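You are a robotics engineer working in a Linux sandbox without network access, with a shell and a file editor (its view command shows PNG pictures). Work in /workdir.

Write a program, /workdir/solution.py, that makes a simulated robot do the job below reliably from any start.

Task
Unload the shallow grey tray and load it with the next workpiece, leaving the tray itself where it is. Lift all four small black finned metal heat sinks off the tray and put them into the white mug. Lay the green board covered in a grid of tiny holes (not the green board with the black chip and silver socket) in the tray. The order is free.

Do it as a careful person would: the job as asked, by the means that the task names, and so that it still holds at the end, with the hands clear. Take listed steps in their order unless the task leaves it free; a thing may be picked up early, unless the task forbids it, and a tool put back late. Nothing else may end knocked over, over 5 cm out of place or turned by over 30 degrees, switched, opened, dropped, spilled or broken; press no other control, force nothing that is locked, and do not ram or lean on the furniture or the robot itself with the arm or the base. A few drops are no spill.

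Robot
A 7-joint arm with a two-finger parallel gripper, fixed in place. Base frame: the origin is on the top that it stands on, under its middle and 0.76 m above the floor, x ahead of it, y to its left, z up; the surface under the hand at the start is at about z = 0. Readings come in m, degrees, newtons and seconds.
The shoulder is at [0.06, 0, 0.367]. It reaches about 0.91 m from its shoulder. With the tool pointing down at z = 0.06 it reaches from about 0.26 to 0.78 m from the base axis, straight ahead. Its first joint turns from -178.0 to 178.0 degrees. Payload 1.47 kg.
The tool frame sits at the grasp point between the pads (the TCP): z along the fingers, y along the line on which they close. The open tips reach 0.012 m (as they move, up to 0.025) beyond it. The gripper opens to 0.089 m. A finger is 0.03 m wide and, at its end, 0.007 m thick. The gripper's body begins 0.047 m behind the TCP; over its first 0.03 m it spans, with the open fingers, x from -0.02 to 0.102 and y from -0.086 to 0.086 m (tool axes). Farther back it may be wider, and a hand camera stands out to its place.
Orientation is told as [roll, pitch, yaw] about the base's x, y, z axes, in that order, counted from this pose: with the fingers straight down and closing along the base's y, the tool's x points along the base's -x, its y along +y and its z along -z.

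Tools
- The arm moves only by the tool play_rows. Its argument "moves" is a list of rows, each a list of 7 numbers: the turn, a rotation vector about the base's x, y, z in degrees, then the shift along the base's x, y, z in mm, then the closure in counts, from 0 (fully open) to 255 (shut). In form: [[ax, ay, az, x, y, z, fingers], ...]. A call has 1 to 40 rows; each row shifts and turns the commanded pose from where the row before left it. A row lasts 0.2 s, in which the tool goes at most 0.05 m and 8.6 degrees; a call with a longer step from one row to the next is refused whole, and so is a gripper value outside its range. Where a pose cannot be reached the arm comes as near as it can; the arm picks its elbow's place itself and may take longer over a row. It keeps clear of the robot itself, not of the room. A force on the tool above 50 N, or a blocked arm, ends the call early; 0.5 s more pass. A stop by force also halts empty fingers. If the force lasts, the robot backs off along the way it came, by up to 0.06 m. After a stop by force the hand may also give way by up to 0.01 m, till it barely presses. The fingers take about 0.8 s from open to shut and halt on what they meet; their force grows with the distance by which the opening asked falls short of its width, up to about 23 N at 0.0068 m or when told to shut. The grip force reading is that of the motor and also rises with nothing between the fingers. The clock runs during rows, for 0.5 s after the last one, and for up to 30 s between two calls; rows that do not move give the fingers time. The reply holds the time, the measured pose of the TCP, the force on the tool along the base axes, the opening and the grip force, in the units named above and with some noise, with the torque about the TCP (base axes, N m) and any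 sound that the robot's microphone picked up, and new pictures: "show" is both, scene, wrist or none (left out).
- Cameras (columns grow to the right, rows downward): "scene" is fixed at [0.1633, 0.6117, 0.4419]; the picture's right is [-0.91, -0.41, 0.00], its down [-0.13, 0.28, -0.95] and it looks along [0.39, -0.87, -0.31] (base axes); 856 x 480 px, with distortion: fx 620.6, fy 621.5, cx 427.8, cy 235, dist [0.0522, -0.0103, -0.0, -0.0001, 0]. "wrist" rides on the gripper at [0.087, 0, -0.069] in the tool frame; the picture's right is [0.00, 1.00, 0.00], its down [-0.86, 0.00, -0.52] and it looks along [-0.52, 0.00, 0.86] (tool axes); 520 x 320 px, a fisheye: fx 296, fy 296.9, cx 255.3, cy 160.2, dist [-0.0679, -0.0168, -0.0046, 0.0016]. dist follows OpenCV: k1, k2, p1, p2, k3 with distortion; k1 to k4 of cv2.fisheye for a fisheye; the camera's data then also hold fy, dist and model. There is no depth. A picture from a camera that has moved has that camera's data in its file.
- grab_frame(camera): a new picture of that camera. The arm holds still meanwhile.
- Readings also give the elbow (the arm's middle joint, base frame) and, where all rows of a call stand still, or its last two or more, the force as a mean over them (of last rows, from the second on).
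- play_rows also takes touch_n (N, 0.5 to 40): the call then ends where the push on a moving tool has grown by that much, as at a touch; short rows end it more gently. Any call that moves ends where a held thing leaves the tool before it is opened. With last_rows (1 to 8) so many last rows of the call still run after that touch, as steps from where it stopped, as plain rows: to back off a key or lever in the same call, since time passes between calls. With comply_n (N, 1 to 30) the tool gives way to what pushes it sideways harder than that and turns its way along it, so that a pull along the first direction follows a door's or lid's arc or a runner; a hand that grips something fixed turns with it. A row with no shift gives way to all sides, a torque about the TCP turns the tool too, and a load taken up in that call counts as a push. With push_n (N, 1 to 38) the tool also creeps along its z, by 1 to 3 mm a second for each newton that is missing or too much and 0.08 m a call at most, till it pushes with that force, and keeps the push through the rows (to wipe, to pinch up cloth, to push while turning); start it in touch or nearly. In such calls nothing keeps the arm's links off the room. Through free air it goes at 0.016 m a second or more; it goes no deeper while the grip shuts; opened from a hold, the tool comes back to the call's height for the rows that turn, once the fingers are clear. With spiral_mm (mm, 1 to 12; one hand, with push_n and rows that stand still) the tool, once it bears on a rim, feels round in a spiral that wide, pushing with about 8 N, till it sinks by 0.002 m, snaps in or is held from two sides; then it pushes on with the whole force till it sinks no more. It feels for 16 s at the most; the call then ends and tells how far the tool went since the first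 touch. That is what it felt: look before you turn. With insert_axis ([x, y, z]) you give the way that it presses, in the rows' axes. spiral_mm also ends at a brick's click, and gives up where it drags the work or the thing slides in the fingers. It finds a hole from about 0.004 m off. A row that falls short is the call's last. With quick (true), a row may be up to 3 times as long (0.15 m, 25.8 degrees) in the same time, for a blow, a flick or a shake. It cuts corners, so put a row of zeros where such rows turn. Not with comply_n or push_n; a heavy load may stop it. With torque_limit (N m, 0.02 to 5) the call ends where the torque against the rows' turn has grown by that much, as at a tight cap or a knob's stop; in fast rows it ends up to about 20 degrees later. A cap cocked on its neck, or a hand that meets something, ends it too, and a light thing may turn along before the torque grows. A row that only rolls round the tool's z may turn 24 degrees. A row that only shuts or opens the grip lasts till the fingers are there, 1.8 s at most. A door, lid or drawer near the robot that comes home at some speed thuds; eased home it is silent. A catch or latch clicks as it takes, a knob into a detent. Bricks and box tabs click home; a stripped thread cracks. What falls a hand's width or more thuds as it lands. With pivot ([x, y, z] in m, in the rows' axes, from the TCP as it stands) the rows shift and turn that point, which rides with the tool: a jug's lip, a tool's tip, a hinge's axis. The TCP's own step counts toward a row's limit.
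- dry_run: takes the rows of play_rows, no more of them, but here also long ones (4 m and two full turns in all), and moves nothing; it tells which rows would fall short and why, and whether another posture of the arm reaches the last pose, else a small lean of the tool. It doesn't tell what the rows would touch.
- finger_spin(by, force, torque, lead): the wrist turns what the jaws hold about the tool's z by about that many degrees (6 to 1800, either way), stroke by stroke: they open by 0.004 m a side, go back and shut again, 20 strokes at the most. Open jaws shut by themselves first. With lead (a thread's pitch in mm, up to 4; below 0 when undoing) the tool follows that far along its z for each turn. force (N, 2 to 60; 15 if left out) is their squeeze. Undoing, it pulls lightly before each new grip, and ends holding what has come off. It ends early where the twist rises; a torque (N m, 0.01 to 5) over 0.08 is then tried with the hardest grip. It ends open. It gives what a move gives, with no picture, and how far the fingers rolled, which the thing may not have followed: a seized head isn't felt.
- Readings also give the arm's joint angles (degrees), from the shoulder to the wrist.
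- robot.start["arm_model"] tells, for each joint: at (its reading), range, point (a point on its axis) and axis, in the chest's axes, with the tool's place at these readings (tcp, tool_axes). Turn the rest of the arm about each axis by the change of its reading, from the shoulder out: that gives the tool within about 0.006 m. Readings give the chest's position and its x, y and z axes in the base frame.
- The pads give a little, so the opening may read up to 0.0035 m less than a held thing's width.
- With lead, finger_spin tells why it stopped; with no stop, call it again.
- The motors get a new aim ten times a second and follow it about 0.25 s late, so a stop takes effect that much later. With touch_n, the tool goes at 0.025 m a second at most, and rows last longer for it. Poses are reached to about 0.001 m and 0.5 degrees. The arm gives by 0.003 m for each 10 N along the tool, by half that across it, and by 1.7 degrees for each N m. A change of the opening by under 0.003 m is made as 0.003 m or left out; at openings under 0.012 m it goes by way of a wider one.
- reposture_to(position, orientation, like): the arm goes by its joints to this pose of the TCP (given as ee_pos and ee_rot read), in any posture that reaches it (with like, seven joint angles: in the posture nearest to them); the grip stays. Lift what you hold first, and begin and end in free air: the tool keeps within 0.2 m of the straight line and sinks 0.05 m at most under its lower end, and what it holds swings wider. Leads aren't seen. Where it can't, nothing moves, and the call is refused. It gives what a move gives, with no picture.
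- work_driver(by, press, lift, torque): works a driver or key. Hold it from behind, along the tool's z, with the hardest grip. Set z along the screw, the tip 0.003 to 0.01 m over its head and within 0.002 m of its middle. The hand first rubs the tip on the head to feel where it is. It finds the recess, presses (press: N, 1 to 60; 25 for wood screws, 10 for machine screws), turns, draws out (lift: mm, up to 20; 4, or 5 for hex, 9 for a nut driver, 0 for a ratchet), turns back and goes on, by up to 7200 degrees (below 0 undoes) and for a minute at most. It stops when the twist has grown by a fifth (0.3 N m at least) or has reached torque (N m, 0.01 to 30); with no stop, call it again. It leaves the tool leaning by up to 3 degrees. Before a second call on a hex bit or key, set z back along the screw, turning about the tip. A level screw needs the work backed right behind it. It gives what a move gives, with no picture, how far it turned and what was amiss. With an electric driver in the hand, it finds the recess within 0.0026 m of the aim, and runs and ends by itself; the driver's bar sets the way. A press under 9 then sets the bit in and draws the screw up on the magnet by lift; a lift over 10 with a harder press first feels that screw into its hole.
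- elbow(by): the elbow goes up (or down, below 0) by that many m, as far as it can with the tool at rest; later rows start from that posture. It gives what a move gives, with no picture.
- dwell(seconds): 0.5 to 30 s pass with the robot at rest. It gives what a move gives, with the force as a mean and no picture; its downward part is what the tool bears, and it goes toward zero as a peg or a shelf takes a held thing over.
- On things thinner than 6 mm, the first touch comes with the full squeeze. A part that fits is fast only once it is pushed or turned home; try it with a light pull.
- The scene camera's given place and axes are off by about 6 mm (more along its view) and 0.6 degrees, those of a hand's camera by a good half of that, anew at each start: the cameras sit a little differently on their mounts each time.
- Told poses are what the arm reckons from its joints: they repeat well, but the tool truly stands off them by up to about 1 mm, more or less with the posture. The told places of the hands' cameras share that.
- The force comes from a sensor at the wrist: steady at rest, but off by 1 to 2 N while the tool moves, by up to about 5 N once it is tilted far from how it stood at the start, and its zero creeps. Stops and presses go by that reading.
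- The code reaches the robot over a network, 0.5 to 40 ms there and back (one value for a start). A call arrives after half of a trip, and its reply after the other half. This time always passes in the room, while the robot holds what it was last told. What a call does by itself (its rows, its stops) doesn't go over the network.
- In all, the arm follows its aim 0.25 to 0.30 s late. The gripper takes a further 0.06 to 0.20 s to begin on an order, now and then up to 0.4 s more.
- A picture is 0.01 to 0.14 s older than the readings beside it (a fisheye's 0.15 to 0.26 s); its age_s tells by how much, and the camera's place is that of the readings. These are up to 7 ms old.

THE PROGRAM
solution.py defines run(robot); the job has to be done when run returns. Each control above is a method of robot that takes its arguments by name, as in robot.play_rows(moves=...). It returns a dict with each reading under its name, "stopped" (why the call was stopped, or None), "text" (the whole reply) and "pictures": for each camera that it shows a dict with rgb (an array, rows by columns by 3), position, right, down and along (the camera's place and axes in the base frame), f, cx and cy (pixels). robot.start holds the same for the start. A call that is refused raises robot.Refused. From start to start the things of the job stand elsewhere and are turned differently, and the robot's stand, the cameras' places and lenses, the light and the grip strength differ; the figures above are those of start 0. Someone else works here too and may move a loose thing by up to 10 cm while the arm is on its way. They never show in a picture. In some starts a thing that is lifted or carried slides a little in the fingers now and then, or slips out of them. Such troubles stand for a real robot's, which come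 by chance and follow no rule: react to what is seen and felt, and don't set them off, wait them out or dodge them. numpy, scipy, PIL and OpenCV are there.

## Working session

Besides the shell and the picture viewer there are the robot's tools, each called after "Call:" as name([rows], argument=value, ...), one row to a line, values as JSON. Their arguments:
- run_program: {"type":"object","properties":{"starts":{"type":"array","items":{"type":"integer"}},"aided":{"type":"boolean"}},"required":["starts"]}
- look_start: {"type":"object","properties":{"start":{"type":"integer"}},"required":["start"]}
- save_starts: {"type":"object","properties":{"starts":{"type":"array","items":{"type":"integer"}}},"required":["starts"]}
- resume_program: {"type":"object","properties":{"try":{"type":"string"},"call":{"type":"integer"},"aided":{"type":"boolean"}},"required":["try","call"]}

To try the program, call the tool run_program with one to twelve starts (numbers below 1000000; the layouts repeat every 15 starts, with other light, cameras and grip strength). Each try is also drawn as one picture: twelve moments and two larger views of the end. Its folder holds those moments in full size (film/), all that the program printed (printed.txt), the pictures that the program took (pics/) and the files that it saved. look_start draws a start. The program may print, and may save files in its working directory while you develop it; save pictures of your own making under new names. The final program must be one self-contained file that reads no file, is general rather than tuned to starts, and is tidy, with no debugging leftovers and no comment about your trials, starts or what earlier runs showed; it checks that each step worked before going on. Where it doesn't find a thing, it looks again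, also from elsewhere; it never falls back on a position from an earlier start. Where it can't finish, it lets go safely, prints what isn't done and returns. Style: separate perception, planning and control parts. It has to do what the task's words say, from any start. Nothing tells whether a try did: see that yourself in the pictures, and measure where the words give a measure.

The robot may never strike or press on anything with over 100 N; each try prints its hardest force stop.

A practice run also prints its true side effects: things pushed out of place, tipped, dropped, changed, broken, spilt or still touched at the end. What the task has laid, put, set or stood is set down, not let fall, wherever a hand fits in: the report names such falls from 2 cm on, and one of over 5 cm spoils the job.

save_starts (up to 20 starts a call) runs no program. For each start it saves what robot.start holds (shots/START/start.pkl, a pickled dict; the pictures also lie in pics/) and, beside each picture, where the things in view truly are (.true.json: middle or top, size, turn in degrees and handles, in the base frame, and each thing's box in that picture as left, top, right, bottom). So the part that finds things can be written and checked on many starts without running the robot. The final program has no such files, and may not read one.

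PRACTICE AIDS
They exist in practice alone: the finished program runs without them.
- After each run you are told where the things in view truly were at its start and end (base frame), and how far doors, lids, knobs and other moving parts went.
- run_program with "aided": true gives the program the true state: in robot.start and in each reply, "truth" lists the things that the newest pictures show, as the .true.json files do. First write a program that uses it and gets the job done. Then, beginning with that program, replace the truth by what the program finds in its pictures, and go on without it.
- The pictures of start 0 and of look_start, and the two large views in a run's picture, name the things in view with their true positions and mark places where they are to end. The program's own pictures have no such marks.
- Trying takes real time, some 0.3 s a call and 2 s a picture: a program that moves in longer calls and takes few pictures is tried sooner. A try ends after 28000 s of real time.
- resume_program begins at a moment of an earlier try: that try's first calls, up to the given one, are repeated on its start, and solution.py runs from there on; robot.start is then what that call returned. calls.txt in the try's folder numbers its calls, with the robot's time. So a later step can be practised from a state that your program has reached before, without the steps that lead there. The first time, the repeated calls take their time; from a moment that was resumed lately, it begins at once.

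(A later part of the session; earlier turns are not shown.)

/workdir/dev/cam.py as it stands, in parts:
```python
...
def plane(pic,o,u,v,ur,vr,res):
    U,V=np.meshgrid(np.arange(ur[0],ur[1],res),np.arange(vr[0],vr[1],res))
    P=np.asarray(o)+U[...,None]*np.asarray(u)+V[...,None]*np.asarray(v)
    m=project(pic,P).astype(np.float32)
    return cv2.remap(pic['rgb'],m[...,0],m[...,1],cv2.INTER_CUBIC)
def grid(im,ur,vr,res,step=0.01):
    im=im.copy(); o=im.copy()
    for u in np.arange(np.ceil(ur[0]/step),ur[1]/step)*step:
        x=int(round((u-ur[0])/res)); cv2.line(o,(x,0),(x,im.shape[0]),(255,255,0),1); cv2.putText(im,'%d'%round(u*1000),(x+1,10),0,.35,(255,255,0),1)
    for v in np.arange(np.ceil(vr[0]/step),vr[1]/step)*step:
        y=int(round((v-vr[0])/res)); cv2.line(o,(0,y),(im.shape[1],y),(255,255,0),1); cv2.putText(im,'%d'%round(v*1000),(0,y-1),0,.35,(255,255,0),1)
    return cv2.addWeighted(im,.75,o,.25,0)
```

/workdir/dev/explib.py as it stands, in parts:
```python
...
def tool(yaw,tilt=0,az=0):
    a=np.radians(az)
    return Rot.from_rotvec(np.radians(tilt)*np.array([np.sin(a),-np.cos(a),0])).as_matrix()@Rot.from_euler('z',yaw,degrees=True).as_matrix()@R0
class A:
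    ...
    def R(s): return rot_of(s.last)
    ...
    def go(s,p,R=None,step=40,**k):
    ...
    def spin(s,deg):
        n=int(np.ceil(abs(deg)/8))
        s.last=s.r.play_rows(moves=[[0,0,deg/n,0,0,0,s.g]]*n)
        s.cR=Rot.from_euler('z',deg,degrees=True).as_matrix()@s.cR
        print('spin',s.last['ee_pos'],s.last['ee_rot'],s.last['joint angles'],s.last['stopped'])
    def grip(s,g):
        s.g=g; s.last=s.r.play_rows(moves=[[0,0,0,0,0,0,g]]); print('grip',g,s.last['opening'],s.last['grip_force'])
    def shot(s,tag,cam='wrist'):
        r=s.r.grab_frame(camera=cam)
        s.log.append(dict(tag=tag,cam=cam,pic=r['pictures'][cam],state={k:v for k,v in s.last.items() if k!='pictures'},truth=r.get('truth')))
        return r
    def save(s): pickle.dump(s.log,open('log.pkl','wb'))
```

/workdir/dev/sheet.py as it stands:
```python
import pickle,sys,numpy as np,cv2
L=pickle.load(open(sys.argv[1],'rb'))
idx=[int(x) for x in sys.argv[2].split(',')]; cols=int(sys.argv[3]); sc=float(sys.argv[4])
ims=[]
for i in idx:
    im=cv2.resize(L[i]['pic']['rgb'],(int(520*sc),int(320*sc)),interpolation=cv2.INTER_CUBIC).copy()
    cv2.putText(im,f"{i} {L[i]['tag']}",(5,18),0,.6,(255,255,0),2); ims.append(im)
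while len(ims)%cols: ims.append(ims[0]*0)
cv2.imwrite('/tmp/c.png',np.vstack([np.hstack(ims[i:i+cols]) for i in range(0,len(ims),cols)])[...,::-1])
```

Call:
run_program(starts=[2], aided=true)

```text
start 2: the program ran to its end; ended at 128 s after 112 calls; force stops 0; side effects: none; picture: runs/005_start2/film.png
truly, at the start (base frame, m): heat sink middle [0.53, 0.043, 0.012], turned -180.0 degrees; mug middle [0.646, -0.269, 0.048], turned -30.0 degrees; heat sink middle [0.53, 0.008, 0.012], turned -180.0 degrees; heat sink middle [0.53, -0.028, 0.012], turned -180.0 degrees; heat sink middle [0.53, -0.063, 0.012], turned -180.0 degrees; perforated prototyping board middle [0.897, -0.02, 0.013], turned -171.0 degrees; grey battery tray top [0.53, -0.01, 0.003], turned -90.0 degrees; blue case latch middle [0.735, 0.051, 0.036], turned to 24.0 degrees (shut 0.0, open 168.0); white mini breadboard middle [0.693, -0.042, 0.006], turned -177.0 degrees; jumper wire bag middle [0.756, -0.098, 0.023], turned -173.0 degrees; clear parts case middle [0.733, -0.014, 0.019], turned -173.0 degrees; micro servo bag middle [0.787, -0.103, 0.032], turned -91.0 degrees; buzzer bag middle [0.706, 0.011, 0.006], turned -87.0 degrees; usb lead bag middle [0.762, -0.127, 0.027], turned -173.0 degrees; battery holder bag middle [0.626, -0.125, 0.008], turned 13.0 degrees; parts case lid middle [0.756, -0.13, 0.015], turned to 191.4 degrees (shut 0.0, open 194.0)
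truly, at the end (base frame, m): mug middle [0.645, -0.269, 0.048], turned -30.0 degrees; perforated prototyping board middle [0.529, -0.01, 0.011], turned -180.0 degrees; grey battery tray top [0.53, -0.01, 0.003], turned -90.0 degrees; grey battery tray middle [0.53, -0.01, 0.006], turned -90.0 degrees; battery holder bag middle [0.626, -0.125, 0.008], turned 13.0 degrees; white mini breadboard middle [0.693, -0.042, 0.006], turned -176.0 degrees; buzzer bag middle [0.706, 0.011, 0.006], turned -87.0 degrees; blue case latch middle [0.735, 0.051, 0.036], turned to 24.0 degrees (shut 0.0, open 168.0); clear parts case middle [0.733, -0.014, 0.019], turned -173.0 degrees; black laptop middle [0.401, -0.242, 0.011], turned -134.0 degrees; tilt sensor bag middle [0.759, -0.004, 0.004], turned 86.0 degrees; jumper wire bag middle [0.756, -0.098, 0.023], turned -173.0 degrees; 220 ohm resistor bag middle [0.706, -0.2, 0.02], turned -131.0 degrees; usb lead bag middle [0.762, -0.127, 0.027], turned -173.0 degrees; push button bag middle [0.782, 0.018, 0.006], turned -51.0 degrees; parts case lid middle [0.756, -0.13, 0.015], turned to 191.4 degrees (shut 0.0, open 194.0)
truly, parts that move: blue case latch turns from 0 (shut) to 168 (open) degrees: 24 at the start, 24 to 24 on the way, 24 at the end; parts case lid turns from 0 (shut) to 194 (open) degrees: 191.4 at the start, 191.4 to 191.4 on the way, 191.4 at the end; brown box flap turns from 0 (shut) to 150 (open) degrees: -0 at the start, -0 to -0 on the way, -0 at the end
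02  0.12] err [-1.  -1.2 -0.7] 0.32 None [-5.5, 50.3, 4.3, 88.5, 8.3, 15.3, -110.0] [-0.3, -0.1, -0.7] 0.0139
go [ 0.8413 -0.0288  0.0806] err [-0.4 -1.  -0.1] 0.14 None [-5.2, 68.1, 3.8, 61.9, 6.6, 23.9, -108.8] [0.0, -0.3, -0.4] 0.0139
go [ 0.857  -0.0263  0.0494] err [-0.2 -1.5 -0.3] 0.14 None [-4.5, 78.2, 3.6, 48.1, 5.8, 27.6, -108.0] [0.3, 0.2, -0.5] 0.0139
go [ 0.8637 -0.0253  0.036 ] err [-0.7 -2.2 -0.6] 0.14 None [-4.1, 84.0, 3.5, 39.2, 5.4, 30.5, -107.5] [-0.2, -0.4, -0.5] 0.0139
grip 255 0.0023 24.8
clock: 108.3
ee_pos: [0.863, -0.0276, 0.0355]
ee_rot: [27.0, 0.1, -81.1]
wrist_force: [-0.1, -0.4, -0.4]
mean force: [-0.17, -0.38, -0.3]
torque: [0.05, -0.06, 0.02]
opening: 0.0023
grip_force: 24.8
joint angles: [-4.1, 84.0, 3.4, 39.3, 5.4, 30.5, -107.5]
elbow: [0.3559, -0.0178, 0.3449]
joints allow a turn about the tool's z of: [300.0, -80.0]
chest position: [-0.0001, -0.0, 0.367]
chest axes: [[
[{'name': 'perforated prototyping board', 'centre': [0.895, -0.021, 0.025], 'size': [0.054, 0.064, 0.013], 'yaw': -171.0, 'tilt': 28, 'foot_top_z': [0.007, 0.044]}]
go [ 0.8503 -0.0274  0.0628] err [-1.3 -2.1 -1.7] 0.14 None [-5.1, 73.5, 4.0, 55.0, 5.7, 25.5, -108.2] [-0.3, -0.6, -0.8] 0.0023
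go [ 0.8189 -0.0324  0.1251] err [-1.1 -2.2 -1. ] 0.17 None [-5.7, 57.1, 3.5, 74.7, 8.5, 22.2, -110.5] [0.0, -0.3, -0.6] 0.0023
[{'name': 'perforated prototyping board', 'centre': [0.85, -0.027, 0.114], 'size': [0.054, 0.064, 0.013], 'yaw': -171.0, 'tilt': 27, 'foot_top_z': [0.095, 0.132]}]
go [ 0.5045 -0.01    0.12  ] err [-0.7 -2.1 -0.9] 0.3 None [3.9, 17.5, -5.3, 134.3, 3.9, 28.3, -94.6] [0.2, -0.3, -0.5] 0.0023
[{'name': 'perforated prototyping board', 'centre': [0.528, -0.01, 0.095], 'size': [0.054, 0.064, 0.013], 'yaw': -180.0, 'tilt': 1, 'foot_top_z': [0.088, 0.101]}]
go [ 0.5065 -0.01    0.05  ] err [-0.2 -2.6 -0.9] 0.32 None [2.0, 29.4, -3.0, 132.3, 5.6, 18.4, -96.0] [0.2, 0.0, -0.2] 0.0023
go [ 0.5065 -0.01    0.02  ] err [-0.3 -2.7 15.4] 0.22 stopped in row 9: the force on the tool changed by as much as was asked; the commanded pose now lies on the row's line, as far along as the tool got [1.6, 31.8, -2.6, 131.8, 5.7, 16.5, -96.0] [0.3, -0.4, 0.4] 0.0023
grip 221 0.0119 0.3
go [ 0.5065 -0.01    0.15  ] err [-0.6  1.1 -1.3] 0.1 None [3.1, 13.3, -4.2, 133.7, 2.2, 33.1, -92.9] [0.3, -0.3, -0.1] 0.0119
[{'name': 'perforated prototyping board', 'centre': [0.529, -0.01, 0.011], 'size': [0.054, 0.064, 0.013], 'yaw': -180.0, 'tilt': 0, 'foot_top_z': [0.004, 0.017]}]
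```

```bash
cd /workdir; grep -v -E '^(chest|joints|elbow|joint ang|torque|clock|ee_rot|grip_f)' runs/005_start2/printed.txt | cut -c1-700 | sed -e 's/stopped in row.*tool got/TOUCH/' -e "s/'size': \[[^]]*\], //g" | head -90 | cut -c1-560
```

```text
go [0.55 0.   0.25] err [-0.4  0.2 -0.1] 0.24 None [28.0, 10.0, -29.1, 119.6, 6.3, 51.7, 175.5] [0.3, -0.4, -0.3] 0.0888
spin [0.5501, 0.0007, 0.2498] [0.1, 0.0, 135.0] [15.8, 9.3, -16.2, 119.4, 3.2, 51.7, 42.7] None
spin [0.55, -0.0, 0.2502] [0.2, 0.0, -89.8] [4.7, 8.8, -4.8, 119.6, 1.0, 51.4, -90.9] None
go [0.53  0.043 0.15 ] err [-0.5  0.5  0.2] 0.2 None [10.8, 16.9, -5.4, 128.0, 2.8, 35.2, -86.9] [0.2, 0.5, 0.4] 0.038
go [0.53  0.043 0.055] err [1.  0.9 0. ] 0.24 None [8.9, 31.3, -3.2, 126.8, 4.6, 21.9, -88.2] [0.5, 0.4, -0.4] 0.038
go [0.53  0.043 0.05 ] err [-0.1  0.2 -0.3] 0.22 None [8.7, 32.0, -3.0, 126.8, 4.6, 21.2, -88.3] [0.1, 0.2, -0.1] 0.0502
go [0.53  0.043 0.01 ] err [-0.6  0.1 17.2] 0.22 TOUCH [8.2, 35.7, -2.4, 125.8, 4.7, 18.6, -88.4] [-0.4, 0.0, 0.4] 0.0502
go [0.53  0.043 0.05 ] err [ 0.3 -0.5  0. ] 0.14 None [8.3, 32.0, -2.7, 126.8, 4.2, 21.2, -88.0] [0.0, 0.2, -0.2] 0.0502
grip 147 0.038 0.0
go [0.53  0.043 0.036] err [ 0.7  0.1 -0.2] 0.1 None [8.0, 34.4, -2.4, 126.0, 4.2, 19.6, -88.1] [0.1, 0.0, -0.1] 0.038
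grip 255 0.0231 28.1
go [0.53  0.043 0.16 ] err [ 0.2 -0.1  0.4] 0.14 None [8.5, 15.5, -3.3, 127.8, 1.6, 36.7, -86.1] [0.0, -0.5, -0.7] 0.0231
go [ 0.63 -0.26  0.16] err [3.4 2.7 2.5] 0.22 None [-17.6, 41.3, -8.6, 86.1, 7.2, 52.9, -118.5] [1.4, 0.8, -0.2] 0.0231
go [ 0.63 -0.26  0.09] err [ 8.8  1.6 73.1] 1.53 stopped in row 3: the arm was blocked (forearm on something outside); the commanded pose is now the measured one [-17.5, 41.4, -8.4, 86.1, 7.0, 51.5, -118.4] [0.0, 0.0, -0.3] 0.0231
go [ 0.63 -0.26  0.05] err [ 15.2   1.9 111.9] 1.56 stopped in row 9: the arm was blocked (forearm on something outside); the commanded pose is now the measured one [-17.5, 41.6, -8.1, 86.5, 6.9, 49.5, -118.4] [0.0, 0.1, -0.4] 0.0228
ee_pos: [0.6452, -0.2581, 0.1619]
wrist_force: [0.0, 0.1, -0.4]
opening: 0.0228
the forearm leant on something, up to 53 N
c
[0.6453, -0.2581, 0.162] [-0.1, 0.0, -0.3]
go [ 0.6452 -0.2581  0.1659] err [-1.2 -1.  -1.9] 0.23 None [-17.6, 41.3, -8.2, 86.4, 6.8, 49.9, -118.4] [-0.8, 0.3, -0.9] 0.0228
grip 175 0.0281 0.1
ee_pos: [0.6445, -0.2595, 0.165]
wrist_force: [-0.1, -0.1, -0.3]
mean force: [-0.16, -0.09, -0.26]
opening: 0.0281
go [ 0.63 -0.26  0.16] err [-1.5 -0.4 -1.6] 0.14 None [-18.0, 39.2, -8.1, 91.0, 6.9, 47.4, -119.3] [-0.7, -0.1, -0.4] 0.0281
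[{'name': 'heat sink', 'centre': [0.642, -0.26, 0.015], 'yaw': 173.0, 'tilt': 0, 'foot_top_z': [0.007, 0.023]}, {'name': 'mug', 'centre': [0.646, -0.269, 0.048], 'yaw': -30.0, 'tilt': 0, 'foot_top_z': [0.0, 0.095], 'handles': [[0.692, -0.296, 0.056]]}, {'name': 'heat sink', 'centre': [0.531, 0.008, 0.012], 'yaw': 180.0, 'tilt': 0, 'foot_top_z': [0.004, 0.02]}, {'name': 'heat sink', 'centre': [0.531, -0.028, 0.012], 'yaw': 180.0, 'tilt': 0, 'foot_top_z': [0.004, 0.02]}, {'name': 'heat sink', 'centre': [0.531, -0.063, 0.012], 'yaw': 180.0, '
go [0.53  0.008 0.15 ] err [-1.5 -1.1 -1.4] 0.17 None [3.7, 16.6, -2.9, 128.8, 1.6, 34.6, -90.4] [0.1, -0.1, -0.4] 0.038
go [0.53  0.008 0.055] err [-0.3 -1.8 -1.3] 0.3 None [4.4, 31.2, -3.2, 127.2, 4.9, 22.0, -92.9] [0.0, -0.4, 0.2] 0.038
go [0.53  0.008 0.036] err [-0.4 -1.1 -2.5] 0.28 None [3.9, 34.5, -2.6, 126.4, 5.1, 19.4, -93.0] [-0.2, 0.0, 0.0] 0.038
grip 255 0.0228 27.9
go [0.53  0.008 0.16 ] err [-1.6 -1.1 -1.3] 0.28 None [4.6, 15.4, -3.8, 128.4, 2.0, 36.5, -90.7] [0.0, 0.2, -0.1] 0.0228
go [ 0.63 -0.26  0.16] err [-3.1  5.1 -2.4] 0.3 stopped in row 10: the arm was blocked (forearm on something outside); the commanded pose is now the measured one [-17.6, 40.8, -8.5, 87.7, 7.2, 52.4, -118.6] [-0.1, 0.0, -0.3] 0.0228
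go [ 0.63 -0.26  0.09] err [ 5.1  3.7 70.3] 1.4 stopped in row 3: the arm was blocked (forearm on something outside); the commanded pose is now the measured one [-17.6, 41.1, -8.3, 87.0, 7.1, 51.3, -118.8] [0.1, 0.0, -0.3] 0.0228
go [ 0.63 -0.26  0.05] err [ 11.8   3.  110.7] 1.6 stopped in row 9: the arm was blocked (forearm on something outside); the commanded pose is now the measured one [-17.5, 41.2, -8.1, 87.1, 7.1, 49.6, -118.8] [0.0, 0.0, -0.4] 0.0228
ee_pos: [0.6418, -0.257, 0.1607]
wrist_force: [0.0, 0.0, -0.4]
opening: 0.0228
the forearm leant on something, up to 59 N
[0.6419, -0.257, 0.1608] [0.0, 0.0, -0.4]
go [ 0.6418 -0.257   0.1647] err [-0.7 -1.4 -1.5] 0.17 None [-17.7, 41.0, -8.1, 87.0, 7.0, 50.0, -118.8] [0.1, 0.0, -0.4] 0.0228
grip 175 0.0281 0.1
ee_pos: [0.6411, -0.2583, 0.1633]
wrist_force: [0.2, 0.1, -0.3]
mean force: [0.14, 0.05, -0.31]
opening: 0.0281
go [ 0.63 -0.26  0.16] err [ 0.5  1.4 -1. ] 0.14 None [-18.0, 39.6, -8.0, 90.2, 7.0, 48.1, -119.6] [0.3, 0.0, -0.2] 0.0281
[{'name': 'heat sink', 'centre': [0.642, -0.261, 0.015], 'yaw': 173.0, 'tilt': 0, 'foot_top_z': [0.007, 0.023]}, {'name': 'mug', 'centre': [0.646, -0.269, 0.048], 'yaw': -30.0, 'tilt': 0, 'foot_top_z': [0.0, 0.095], 'handles': [[0.692, -0.296, 0.056]]}, {'name': 'heat sink', 'centre': [0.645, -0.267, 0.031], 'yaw': -176.0, 'tilt': 0, 'foot_top_z': [0.023, 0.039]}, {'name': 'heat sink', 'centre': [0.531, -0.028, 0.012], 'yaw': 180.0, 'tilt': 0, 'foot_top_z': [0.004, 0.02]}, {'name': 'heat sink', 'centre': [0.531, -0.063, 0.012], 'yaw': 180.
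go [ 0.53  -0.028  0.15 ] err [-1.6 -1.2 -1.3] 0.33 None [0.7, 16.7, -4.2, 128.6, 1.9, 34.7, -94.7] [0.3, 0.0, -0.2] 0.038
go [ 0.53  -0.028  0.055] err [-0.2 -1.9 -0.3] 0.32 None [0.9, 31.1, -4.0, 127.2, 5.4, 21.7, -97.2] [0.1, -0.4, -0.3] 0.038
go [ 0.53  -0.028  0.036] err [-0.6 -1.7 -0.8] 0.32 None [0.4, 34.3, -3.4, 126.5, 5.6, 19.3, -97.3] [0.2, 0.0, 0.1] 0.038
grip 255 0.0231 27.9
go [ 0.53  -0.028  0.16 ] err [-1.5 -2.1 -1. ] 0.32 None [1.4, 15.4, -5.0, 128.3, 2.1, 36.4, -94.9] [0.1, -0.2, -0.7] 0.0231
go [ 0.63 -0.26  0.16] err [-2.  13.9  4.1] 0.17 stopped in row 9: the arm was blocked (forearm on something outside); the commanded pose is now the measured one [-16.8, 39.4, -8.3, 89.1, 6.6, 51.9, -117.3] [0.3, -0.2, -0.4] 0.0231
go [ 0.63 -0.26  0.09] err [ 6.1 12.1 57. ] 1.32 stopped in row 4: the arm was blocked (forearm on something outside); the commanded pose is now the measured one [-17.3, 41.7, -7.6, 88.3, 6.8, 49.2, -117.8] [-0.1, -0.1, -0.4] 0.0231
go [ 0.63 -0.26  0.05] err [12.8 13.4 94.2] 1.19 stopped in row 8: the arm was blocked (forearm on something outside); the commanded pose is now the measured one [-17.2, 42.3, -7.3, 88.1, 6.7, 47.7, -117.9] [0.2, 0.0, -0.4] 0.0231
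ee_pos: [0.6428, -0.2466, 0.1442]
wrist_force: [0.2, 0.0, -0.4]
opening: 0.0231
the forearm leant on something, up to 51 N
[0.6429, -0.2466, 0.1442] [0.2, -0.2, -0.4]
go [ 0.6428 -0.2466  0.1482] err [-0.7 -0.6 -1.3] 0.17 None [-17.3, 42.0, -7.3, 88.0, 6.7, 48.1, -117.9] [0.1, 0.1, -0.4] 0.0231
grip 175 0.0281 0.1
ee_pos: [0.6423, -0.2475, 0.1478]
wrist_force: [0.0, 0.0, -0.4]
mean force: [0.02, -0.04, -0.37]
opening: 0.0281
the forearm leant on something, up to 8 N
go [ 0.63 -0.26  0.16] err [ 2.3  6.5 -1.8] 0.64 None [-18.2, 39.7, -7.2, 89.9, 6.5, 48.6, -119.5] [0.3, 0.0, -0.4] 0.0281
[{'name': 'heat sink', 'centre': [0.643, -0.26, 0.015], 'yaw': 173.0, 'tilt': 0, 'foot_top_z': [0.007, 0.023]}, {'name': 'mug', 'centre': [0.645, -0.269, 0.048], 'yaw': -30.0, 'tilt': 0, 'foot_top_z': [0.0, 0.095], 'handles': [[0.692, -0.296, 0.056]]}, {'name': 'heat sink', 'centre': [0.637, -0.276, 0.03], 'yaw': -158.0, 'tilt': 15, 'foot_top_z': [0.018, 0.042]}, {'name': 'heat sink', 'centre': [0.61, -0.26, 0.019], 'yaw': 174.0, 'tilt': 90, 'foot_top_z': [0.007, 0.03]}, {'name': 'heat sink', 'centre': [0.531, -0.063, 0.012], 'yaw': 180.0,
go [ 0.53  -0.063  0.15 ] err [-2.2 -1.4 -1.6] 0.24 None [-3.3, 17.3, -4.5, 127.7, 2.5, 35.2, -99.5] [-0.3, 0.0, -0.2] 0.038
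go [ 0.53  -0.063  0.055] err [-1.5 -1.7 -1.6] 0.24 None [-3.2, 31.6, -4.1, 126.5, 5.9, 22.2, -102.0] [0.2, -0.1, -0.3] 0.038
go [ 0.53  -0.063  0.036] err [-0.7 -2.  -0.8] 0.24 None [-3.7, 34.7, -3.5, 125.7, 6.1, 19.9, -102.2] [0.2, -0.6, -0.1] 0.038
grip 255 0.0231 27.8
go [ 0.53  -0.063  0.16 ] err [-1.2 -1.5 -1.7] 0.24 None [-2.6, 16.1, -5.2, 127.4, 2.6, 36.7, -99.5] [0.2, -0.1, -0.3] 0.0228
go [ 0.63 -0.26  0.16] err [-3.7  4.1 -1.1] 0.1 stopped in row 8: the arm was blocked (forearm on something outside); the commanded pose is now the measured one [-17.7, 40.5, -8.4, 88.1, 7.0, 52.0, -118.5] [0.1, -0.1, -0.3] 0.0228
go [ 0.63 -0.26  0.09] err [ 3.1  2.4 71.3] 1.14 stopped in row 3: the arm was blocked (forearm on something outside); the commanded pose is now the measured one [-17.8, 40.7, -8.2, 87.5, 7.0, 51.2, -118.5] [0.1, 0.0, -0.5] 0.0228
go [ 0.63 -0.26  0.05] err [  9.4   2.9 110.7] 1.36 stopped in row 9: the arm was blocked (forearm on something outside); the commanded pose is now the measured one [-17.7, 40.9, -8.0, 87.6, 6.9, 49.5, -118.4] [0.0, -0.3, -0.4] 0.0228
ee_pos: [0.6394, -0.2571, 0.1607]
wrist_force: [0.0, -0.3, -0.4]
opening: 0.0228
the forearm leant on something, up to 61 N
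[0.6395, -0.2571, 0.1608] [0.0, -0.2, -0.3]
go [ 0.6394 -0.2571  0.1647] err [-0.7 -2.  -0.6] 0.1 None [-17.8, 40.6, -8.0, 87.4, 6.8, 50.0, -118.5] [0.0, -0.4, -0.6] 0.0228
grip 175 0.0281 0.0
ee_pos: [0.6387, -0.2588, 0.1638]
wrist_force: [0.2, -0.1, -0.2]
mean force: [0.17, -0.13, -0.3]
```

```bash
cd /workdir; python3 dev/sheet.py runs/005_start2/log.pkl 0,1,2,3,15,17,18,19,20,21,23,26 3 1.1
```

```text
(no output)
```

View /tmp/c.png

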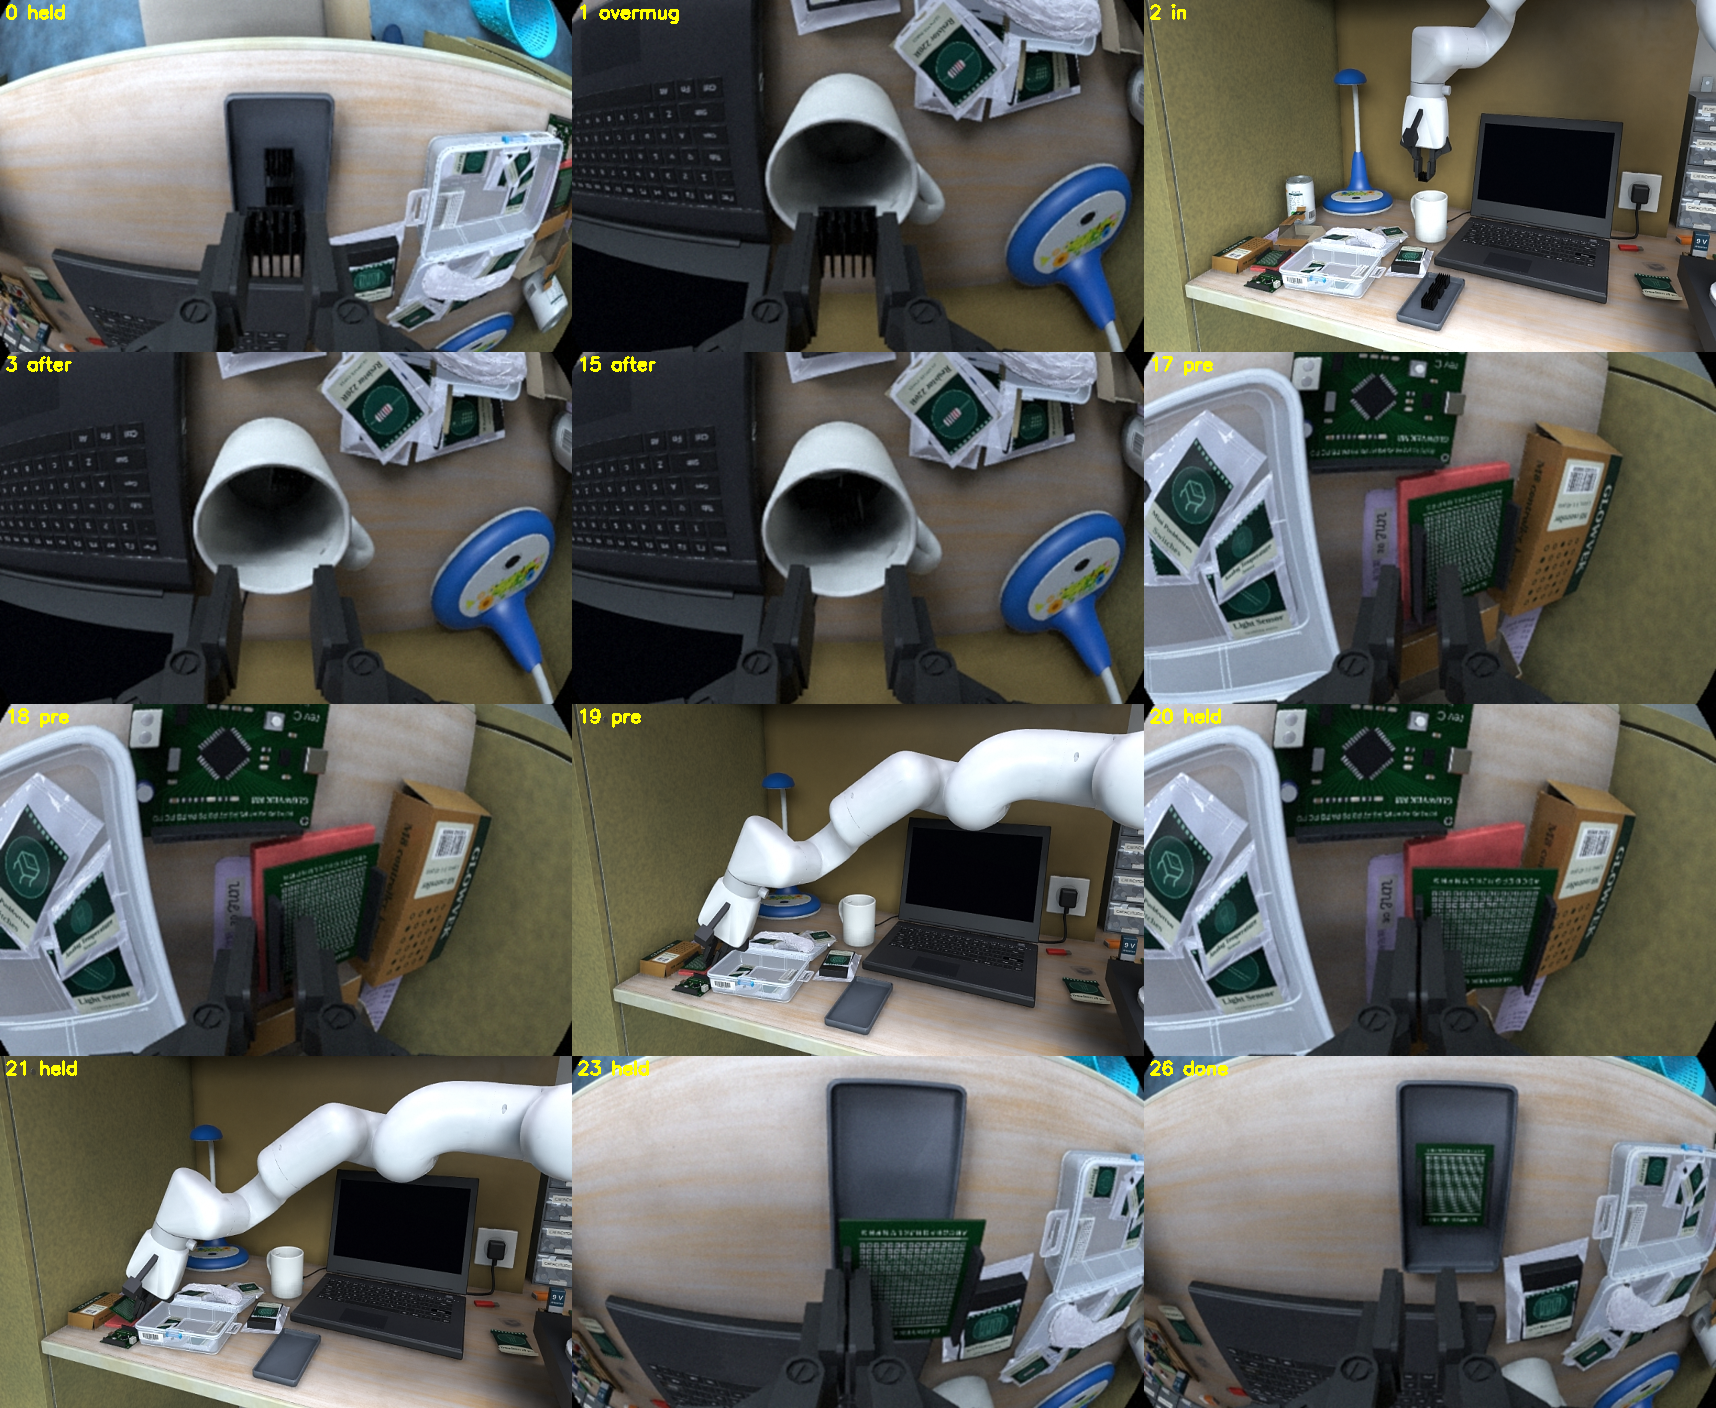

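```bash
cd /workdir; python3 - <<'E'
import sys; sys.path.insert(0,'dev')
from cam import *; import pickle, json, glob
# desk frame = frame of start 2 (tray at .53,-.01)
def todesk(s):
    d=pickle.load(open(f'shots/{s}/start.pkl','rb'))
    t=[t for t in json.load(open(f'shots/{s}/pics/000_scene.true.json'))['things'] if 'top' in t][0]
    a=np.radians(-90-t['yaw']); R=np.array([[np.cos(a),-np.sin(a),0],[np.sin(a),np.cos(a),0],[0,0,1]])
    p=dict(d['pictures']['scene'])
    p['position']=R@(p['position']-np.array(t['top']))+[.53,-.01,.003]
    for k in('right','down','along'): p[k]=R@p[k]
    return p
ims=[]
for s in (4,16,19,28,33,20):
    p=todesk(s); print(s,p['position'])
    ur=(-1.1,0.0);vr=(-.7,-.2)
    im=plane(p,[0,-.25,0],[-1,0,0],[0,0,-1],ur,vr,.0013)
    ims.append(grid(im,ur,vr,.0013,.05))
cv2.imwrite('/tmp/c.png',np.vstack([np.hstack(ims[i:i+2]) for i in (0,2,4)])[...,::-1])
E
```

```text
4 [0.6019 1.0334 0.5248]
16 [0.42556033 0.97507046 0.6377    ]
19 [0.6902 1.0458 0.4158]
28 [1.1264 0.9732 0.6317]
33 [0.81878241 1.05476139 0.4163    ]
20 [0.75309219 1.02230519 0.634     ]
```

View /tmp/c.png

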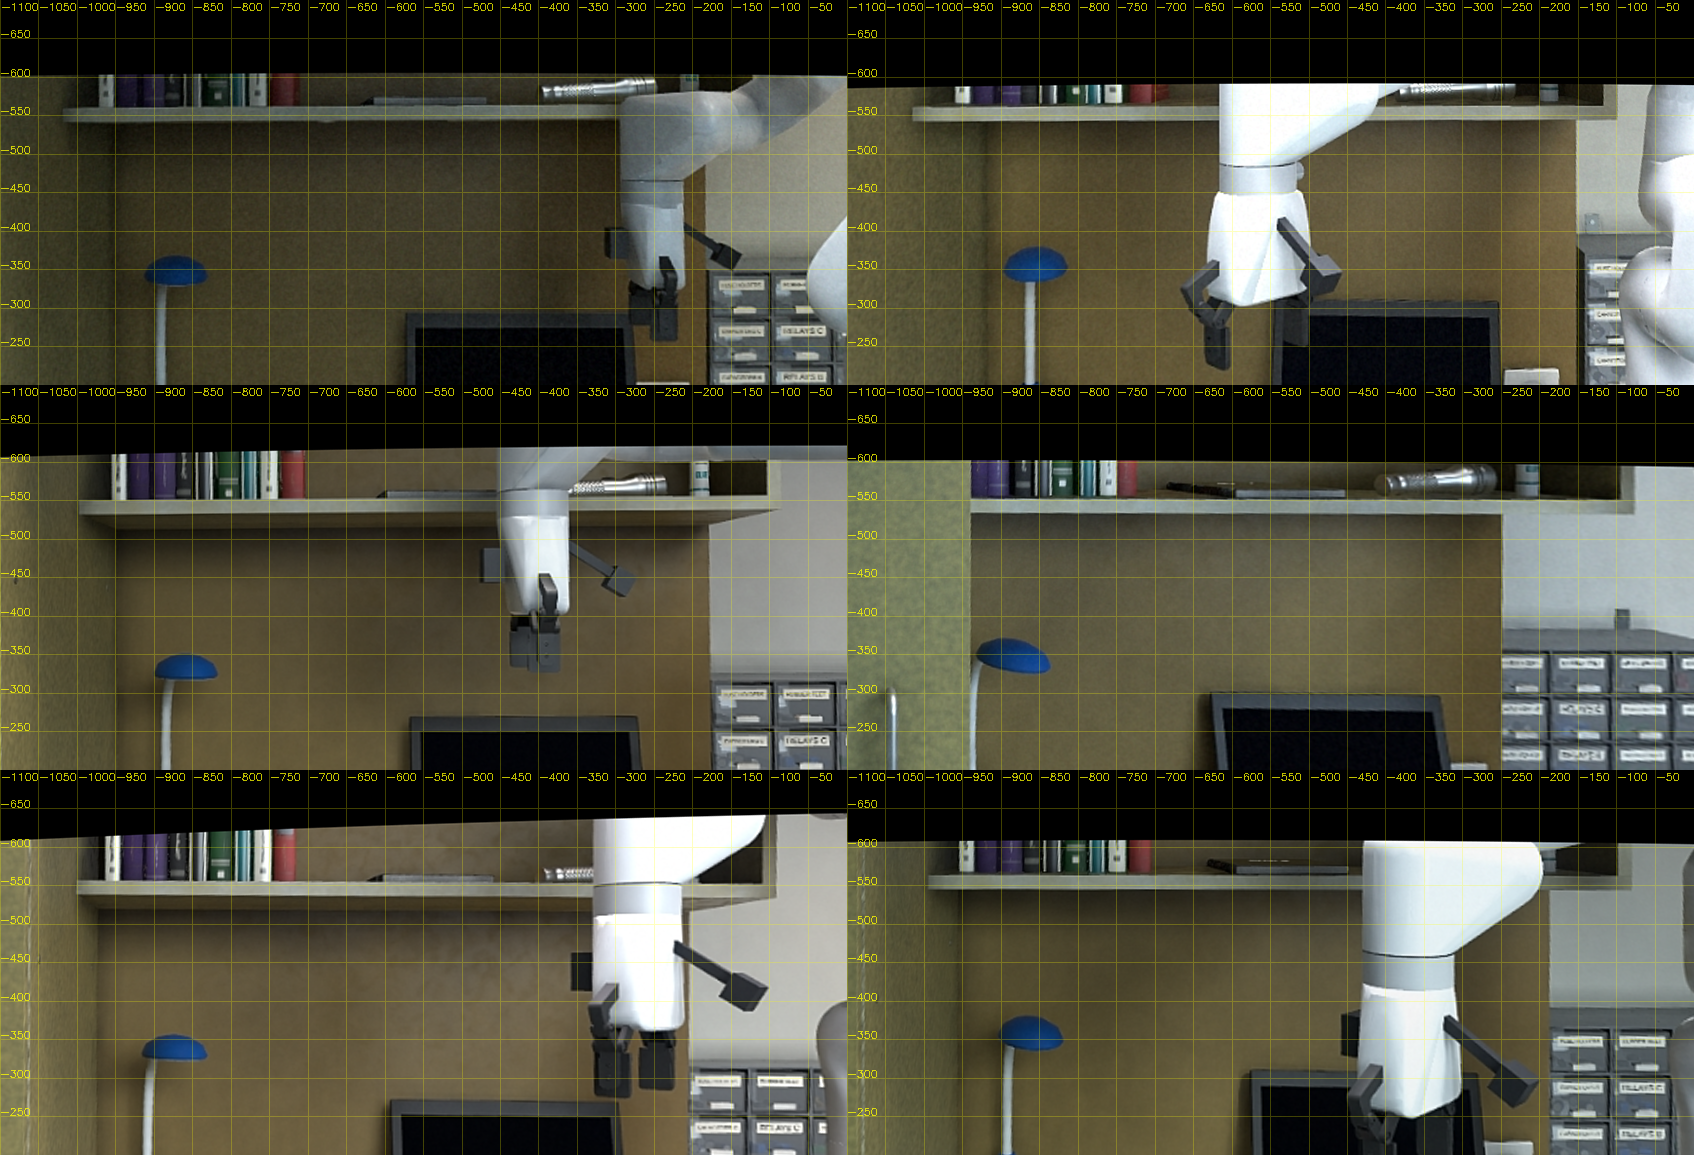

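View /workdir/runs/005_start2/film.png

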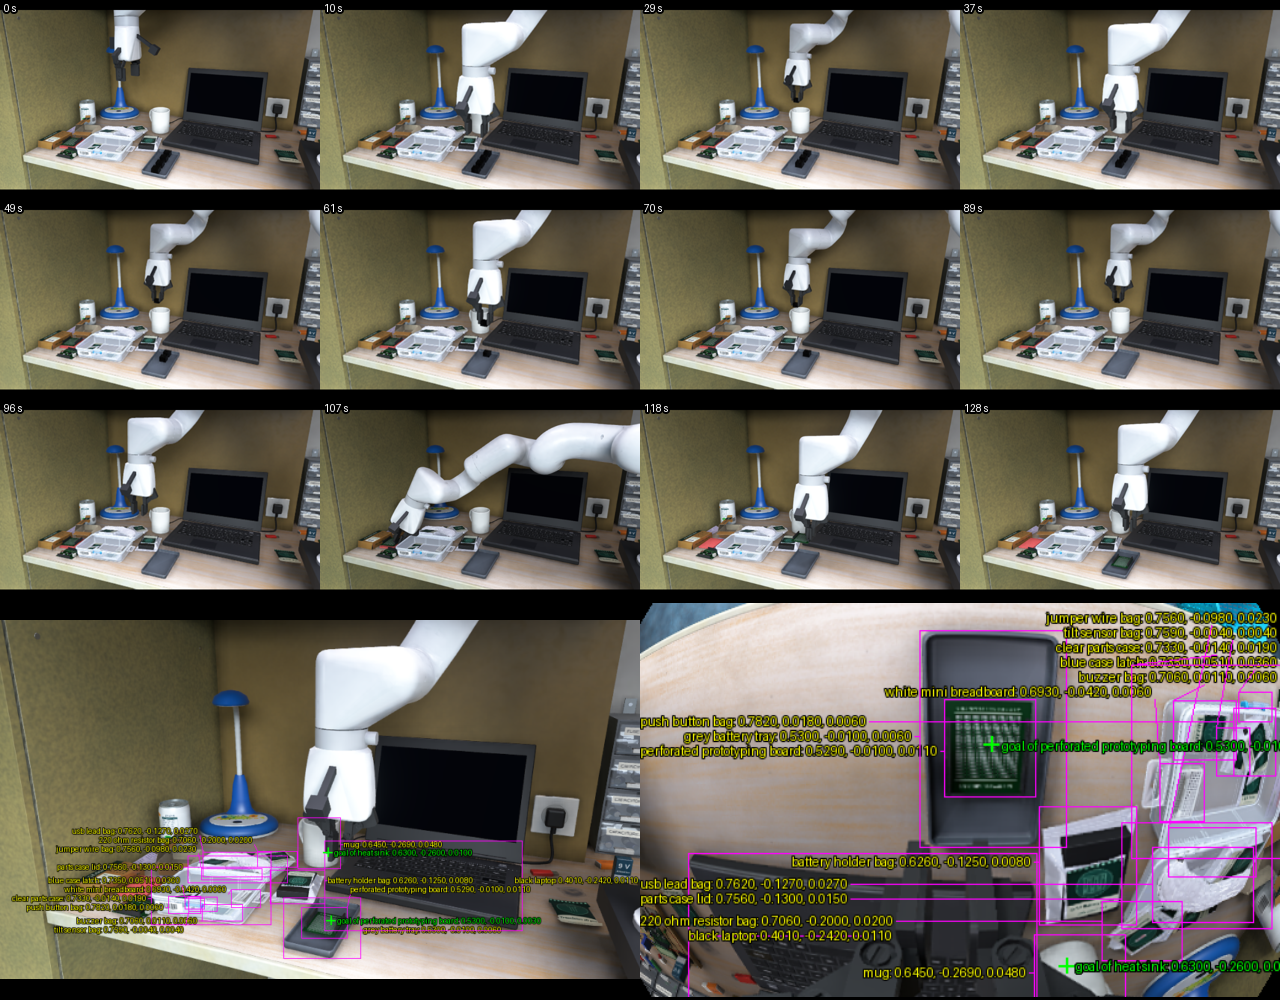

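```bash
cd /workdir; cat > dev/kin.py <<'E'
import numpy as np, pickle
from scipy.spatial.transform import Rotation as Rot
class Kin:
    def __init__(s,start):
        m=start['arm_model']; c=np.array(start['chest position']); A=np.array(start['chest axes']).T
        s.q0=np.array(m['at']); s.pts=np.array(m['point'])@A.T+c; s.ax=np.array(m['axis'])@A.T
        s.ax/=np.linalg.norm(s.ax,axis=1,keepdims=True)
        s.tcp=A@np.array(m['tcp'])+c; s.R=A@np.array(m['tool_axes']).T; s.lim=np.array(m['range'])
    def fk(s,q):
        R=np.eye(3);t=np.zeros(3);P=[];X=[]
        for i in range(7):
            p=R@s.pts[i]+t;a=R@s.ax[i];P.append(p);X.append(a)
            Q=Rot.from_rotvec(a*np.radians(q[i]-s.q0[i])).as_matrix()
            R=Q@R;t=Q@(t-p)+p
        return R@s.tcp+t,R@s.R,np.array(P),np.array(X)
E
python3 - <<'E'
import sys; sys.path.insert(0,'dev')
from kin import *
np.set_printoptions(precision=3,suppress=True)
st=pickle.load(open('shots/2/start.pkl','rb')); K=Kin(st)
print(st['arm_model']['tool_axes'])
for tag,q in (('hit',[-17.5,41.6,-8.1,86.5,6.9,49.5,-118.4]),('hit',[-17.2,42.3,-7.3,88.1,6.7,47.7,-117.9]),('hit',[-17.7,40.9,-8.0,87.6,6.9,49.5,-118.4]),('ok',[-16.3,42.3,-10.5,86.8,8.8,51.7,-119.4]),('ok',[-18.2,39.7,-7.2,89.9,6.5,48.6,-119.5]),('ok',[-18.0,39.2,-8.1,91.0,6.9,47.4,-119.3])):
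    p,R,P,X=K.fk(q); hump=P[4]-X[4]*0.3425
    print(tag,p,'elbow',P[3],X[3],'hump',hump,'wrist',P[4])
E
```

```text
[[-1.0, 0.0007, 0.0001], [0.0007, 1.0, -0.0003], [-0.0001, -0.0003, -1.0]]
hit [ 0.645 -0.258  0.161] elbow [ 0.28  -0.077  0.552] [ 0.398  0.913 -0.094] hump [ 0.326 -0.091  0.613] wrist [ 0.566 -0.217  0.403]
hit [ 0.643 -0.247  0.144] elbow [ 0.283 -0.076  0.549] [ 0.383  0.92  -0.086] hump [ 0.331 -0.091  0.608] wrist [ 0.565 -0.209  0.388]
hit [ 0.639 -0.258  0.161] elbow [ 0.278 -0.077  0.555] [ 0.401  0.911 -0.091] hump [ 0.324 -0.092  0.615] wrist [ 0.562 -0.218  0.404]
ok [ 0.63 -0.26  0.15] elbow [ 0.283 -0.075  0.549] [ 0.405  0.906 -0.123] hump [ 0.33  -0.088  0.609] wrist [ 0.564 -0.221  0.397]
ok [ 0.632 -0.253  0.159] elbow [ 0.274 -0.077  0.559] [ 0.401  0.912 -0.08 ] hump [ 0.321 -0.093  0.619] wrist [ 0.556 -0.215  0.402]
ok [ 0.629 -0.26   0.159] elbow [ 0.272 -0.077  0.561] [ 0.41   0.908 -0.089] hump [ 0.319 -0.092  0.62 ] wrist [ 0.551 -0.218  0.402]
```

```bash
cd /workdir; cat >> dev/kin.py <<'E'
    def swivel(s,P):
        u=P[4]-P[1];u/=np.linalg.norm(u); side=np.cross([0,0,1],u); side/=np.linalg.norm(side); up=np.cross(u,side); e=P[3]-P[1]
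        return np.degrees(np.arctan2(e@side,e@up))
    def err(s,q,p,R,psi):
        t,Q,P,X=s.fk(q)
        return np.r_[(t-p),0.2*Rot.from_matrix(Q@R.T).as_rotvec(),0.1*np.radians(s.swivel(P)-psi)]
    def ik(s,q,p,R,psi):
        from scipy.optimize import least_squares
        r=least_squares(s.err,np.clip(q,s.lim[:,0]+1,s.lim[:,1]-1),args=(p,R,psi),bounds=(s.lim[:,0],s.lim[:,1]))
        return r.x,np.linalg.norm(r.fun)
E
cat dev/explib.py dev/kin.py > solution.py; cat >> solution.py <<'E'
def cnt(w): return int(round(255*(1-w/0.0895)))
def run(robot):
    a=A(robot); K=Kin(robot.start)
    def sw(t=''): 
        P=K.fk(a.last['joint angles'])[2]; print('   ',t,'swivel %.1f'%K.swivel(P),a.last['elbow'],a.last['clock'])
    T=robot.start['truth']
    a.go([0.55,0.0,0.25]); a.spin(90)
    a.go([0.55,0.1,0.35]); a.go([0.55,0.05,0.4],tool(90,70,-90)); a.r.dwell(seconds=.5); a.shot('shelf')
    a.go([0.55,0.1,0.35],tool(90)); a.go([0.55,0.0,0.25]); a.spin(90); a.spin(90)
    hs=[t for t in T if t['name']=='heat sink']
    mug=np.array([0.630,-0.260])
    a.go([0.53,0,0.16],tool(270)); sw()
    q,e=K.ik(np.array(a.last['joint angles']),a.p,a.R,35); print(q,e)
    a.last=robot.reposture_to(position=a.last['ee_pos'],orientation=a.last['ee_rot'],like=list(map(float,q))); print(a.last['text']); sw('repost')
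    a.cp,a.cR=a.p,a.R
    for k,h in enumerate(hs):
        c=h['centre']; a.g=cnt(0.038)
        a.go([c[0],c[1],0.15],tool(270)); a.go([c[0],c[1],0.055]);sw()
        a.go([c[0],c[1],0.036],step=5,touch_n=4)
        a.grip(255)
        a.go([c[0],c[1],0.16],step=25); sw()
        if k==2:
            a.last=robot.elbow(by=-0.03); print(a.last['text']); sw('elbow')
        a.go([mug[0],mug[1],0.16],step=30); sw()
        if a.last['stopped']: break
        a.go([mug[0],mug[1],0.09],step=15); sw()
        if a.last['stopped']: break
        a.go([mug[0],mug[1],0.05],step=2,touch_n=2); sw()
        r=a.r.dwell(seconds=.5); print(r['ee_pos'],r['wrist_force'])
        a.shot('in','scene');a.shot('in')
        a.go(a.p+[0,0,0.004],step=2)
        a.grip(cnt(0.028)); print(a.last['wrist_force'],[l for l in a.last['text'].split('\n') if 'sound' in l or 'thud' in l])
        a.go([mug[0],mug[1],0.16],step=20); a.r.dwell(seconds=.5);a.shot('after')
        print([(t['centre'],t['tilt'],t['foot_top_z']) for t in a.log[-1]['truth'] if t['name'] in('heat sink','mug')])
    a.save()
E
cat > dev/show.sh <<'E'
#!/bin/bash
# last run's printed output, shortened
d=$(ls -d /workdir/runs/* | sort -V | tail -1); echo $d
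grep -v -E '^(chest|joints|elbow:|joint ang|torque|clock|ee_rot|grip_f)' $d/printed.txt | sed -e 's/stopped in row.*tool got/TOUCH/' | cut -c1-${1:-220}
E
chmod +x dev/show.sh
```

```text
(no output)
```

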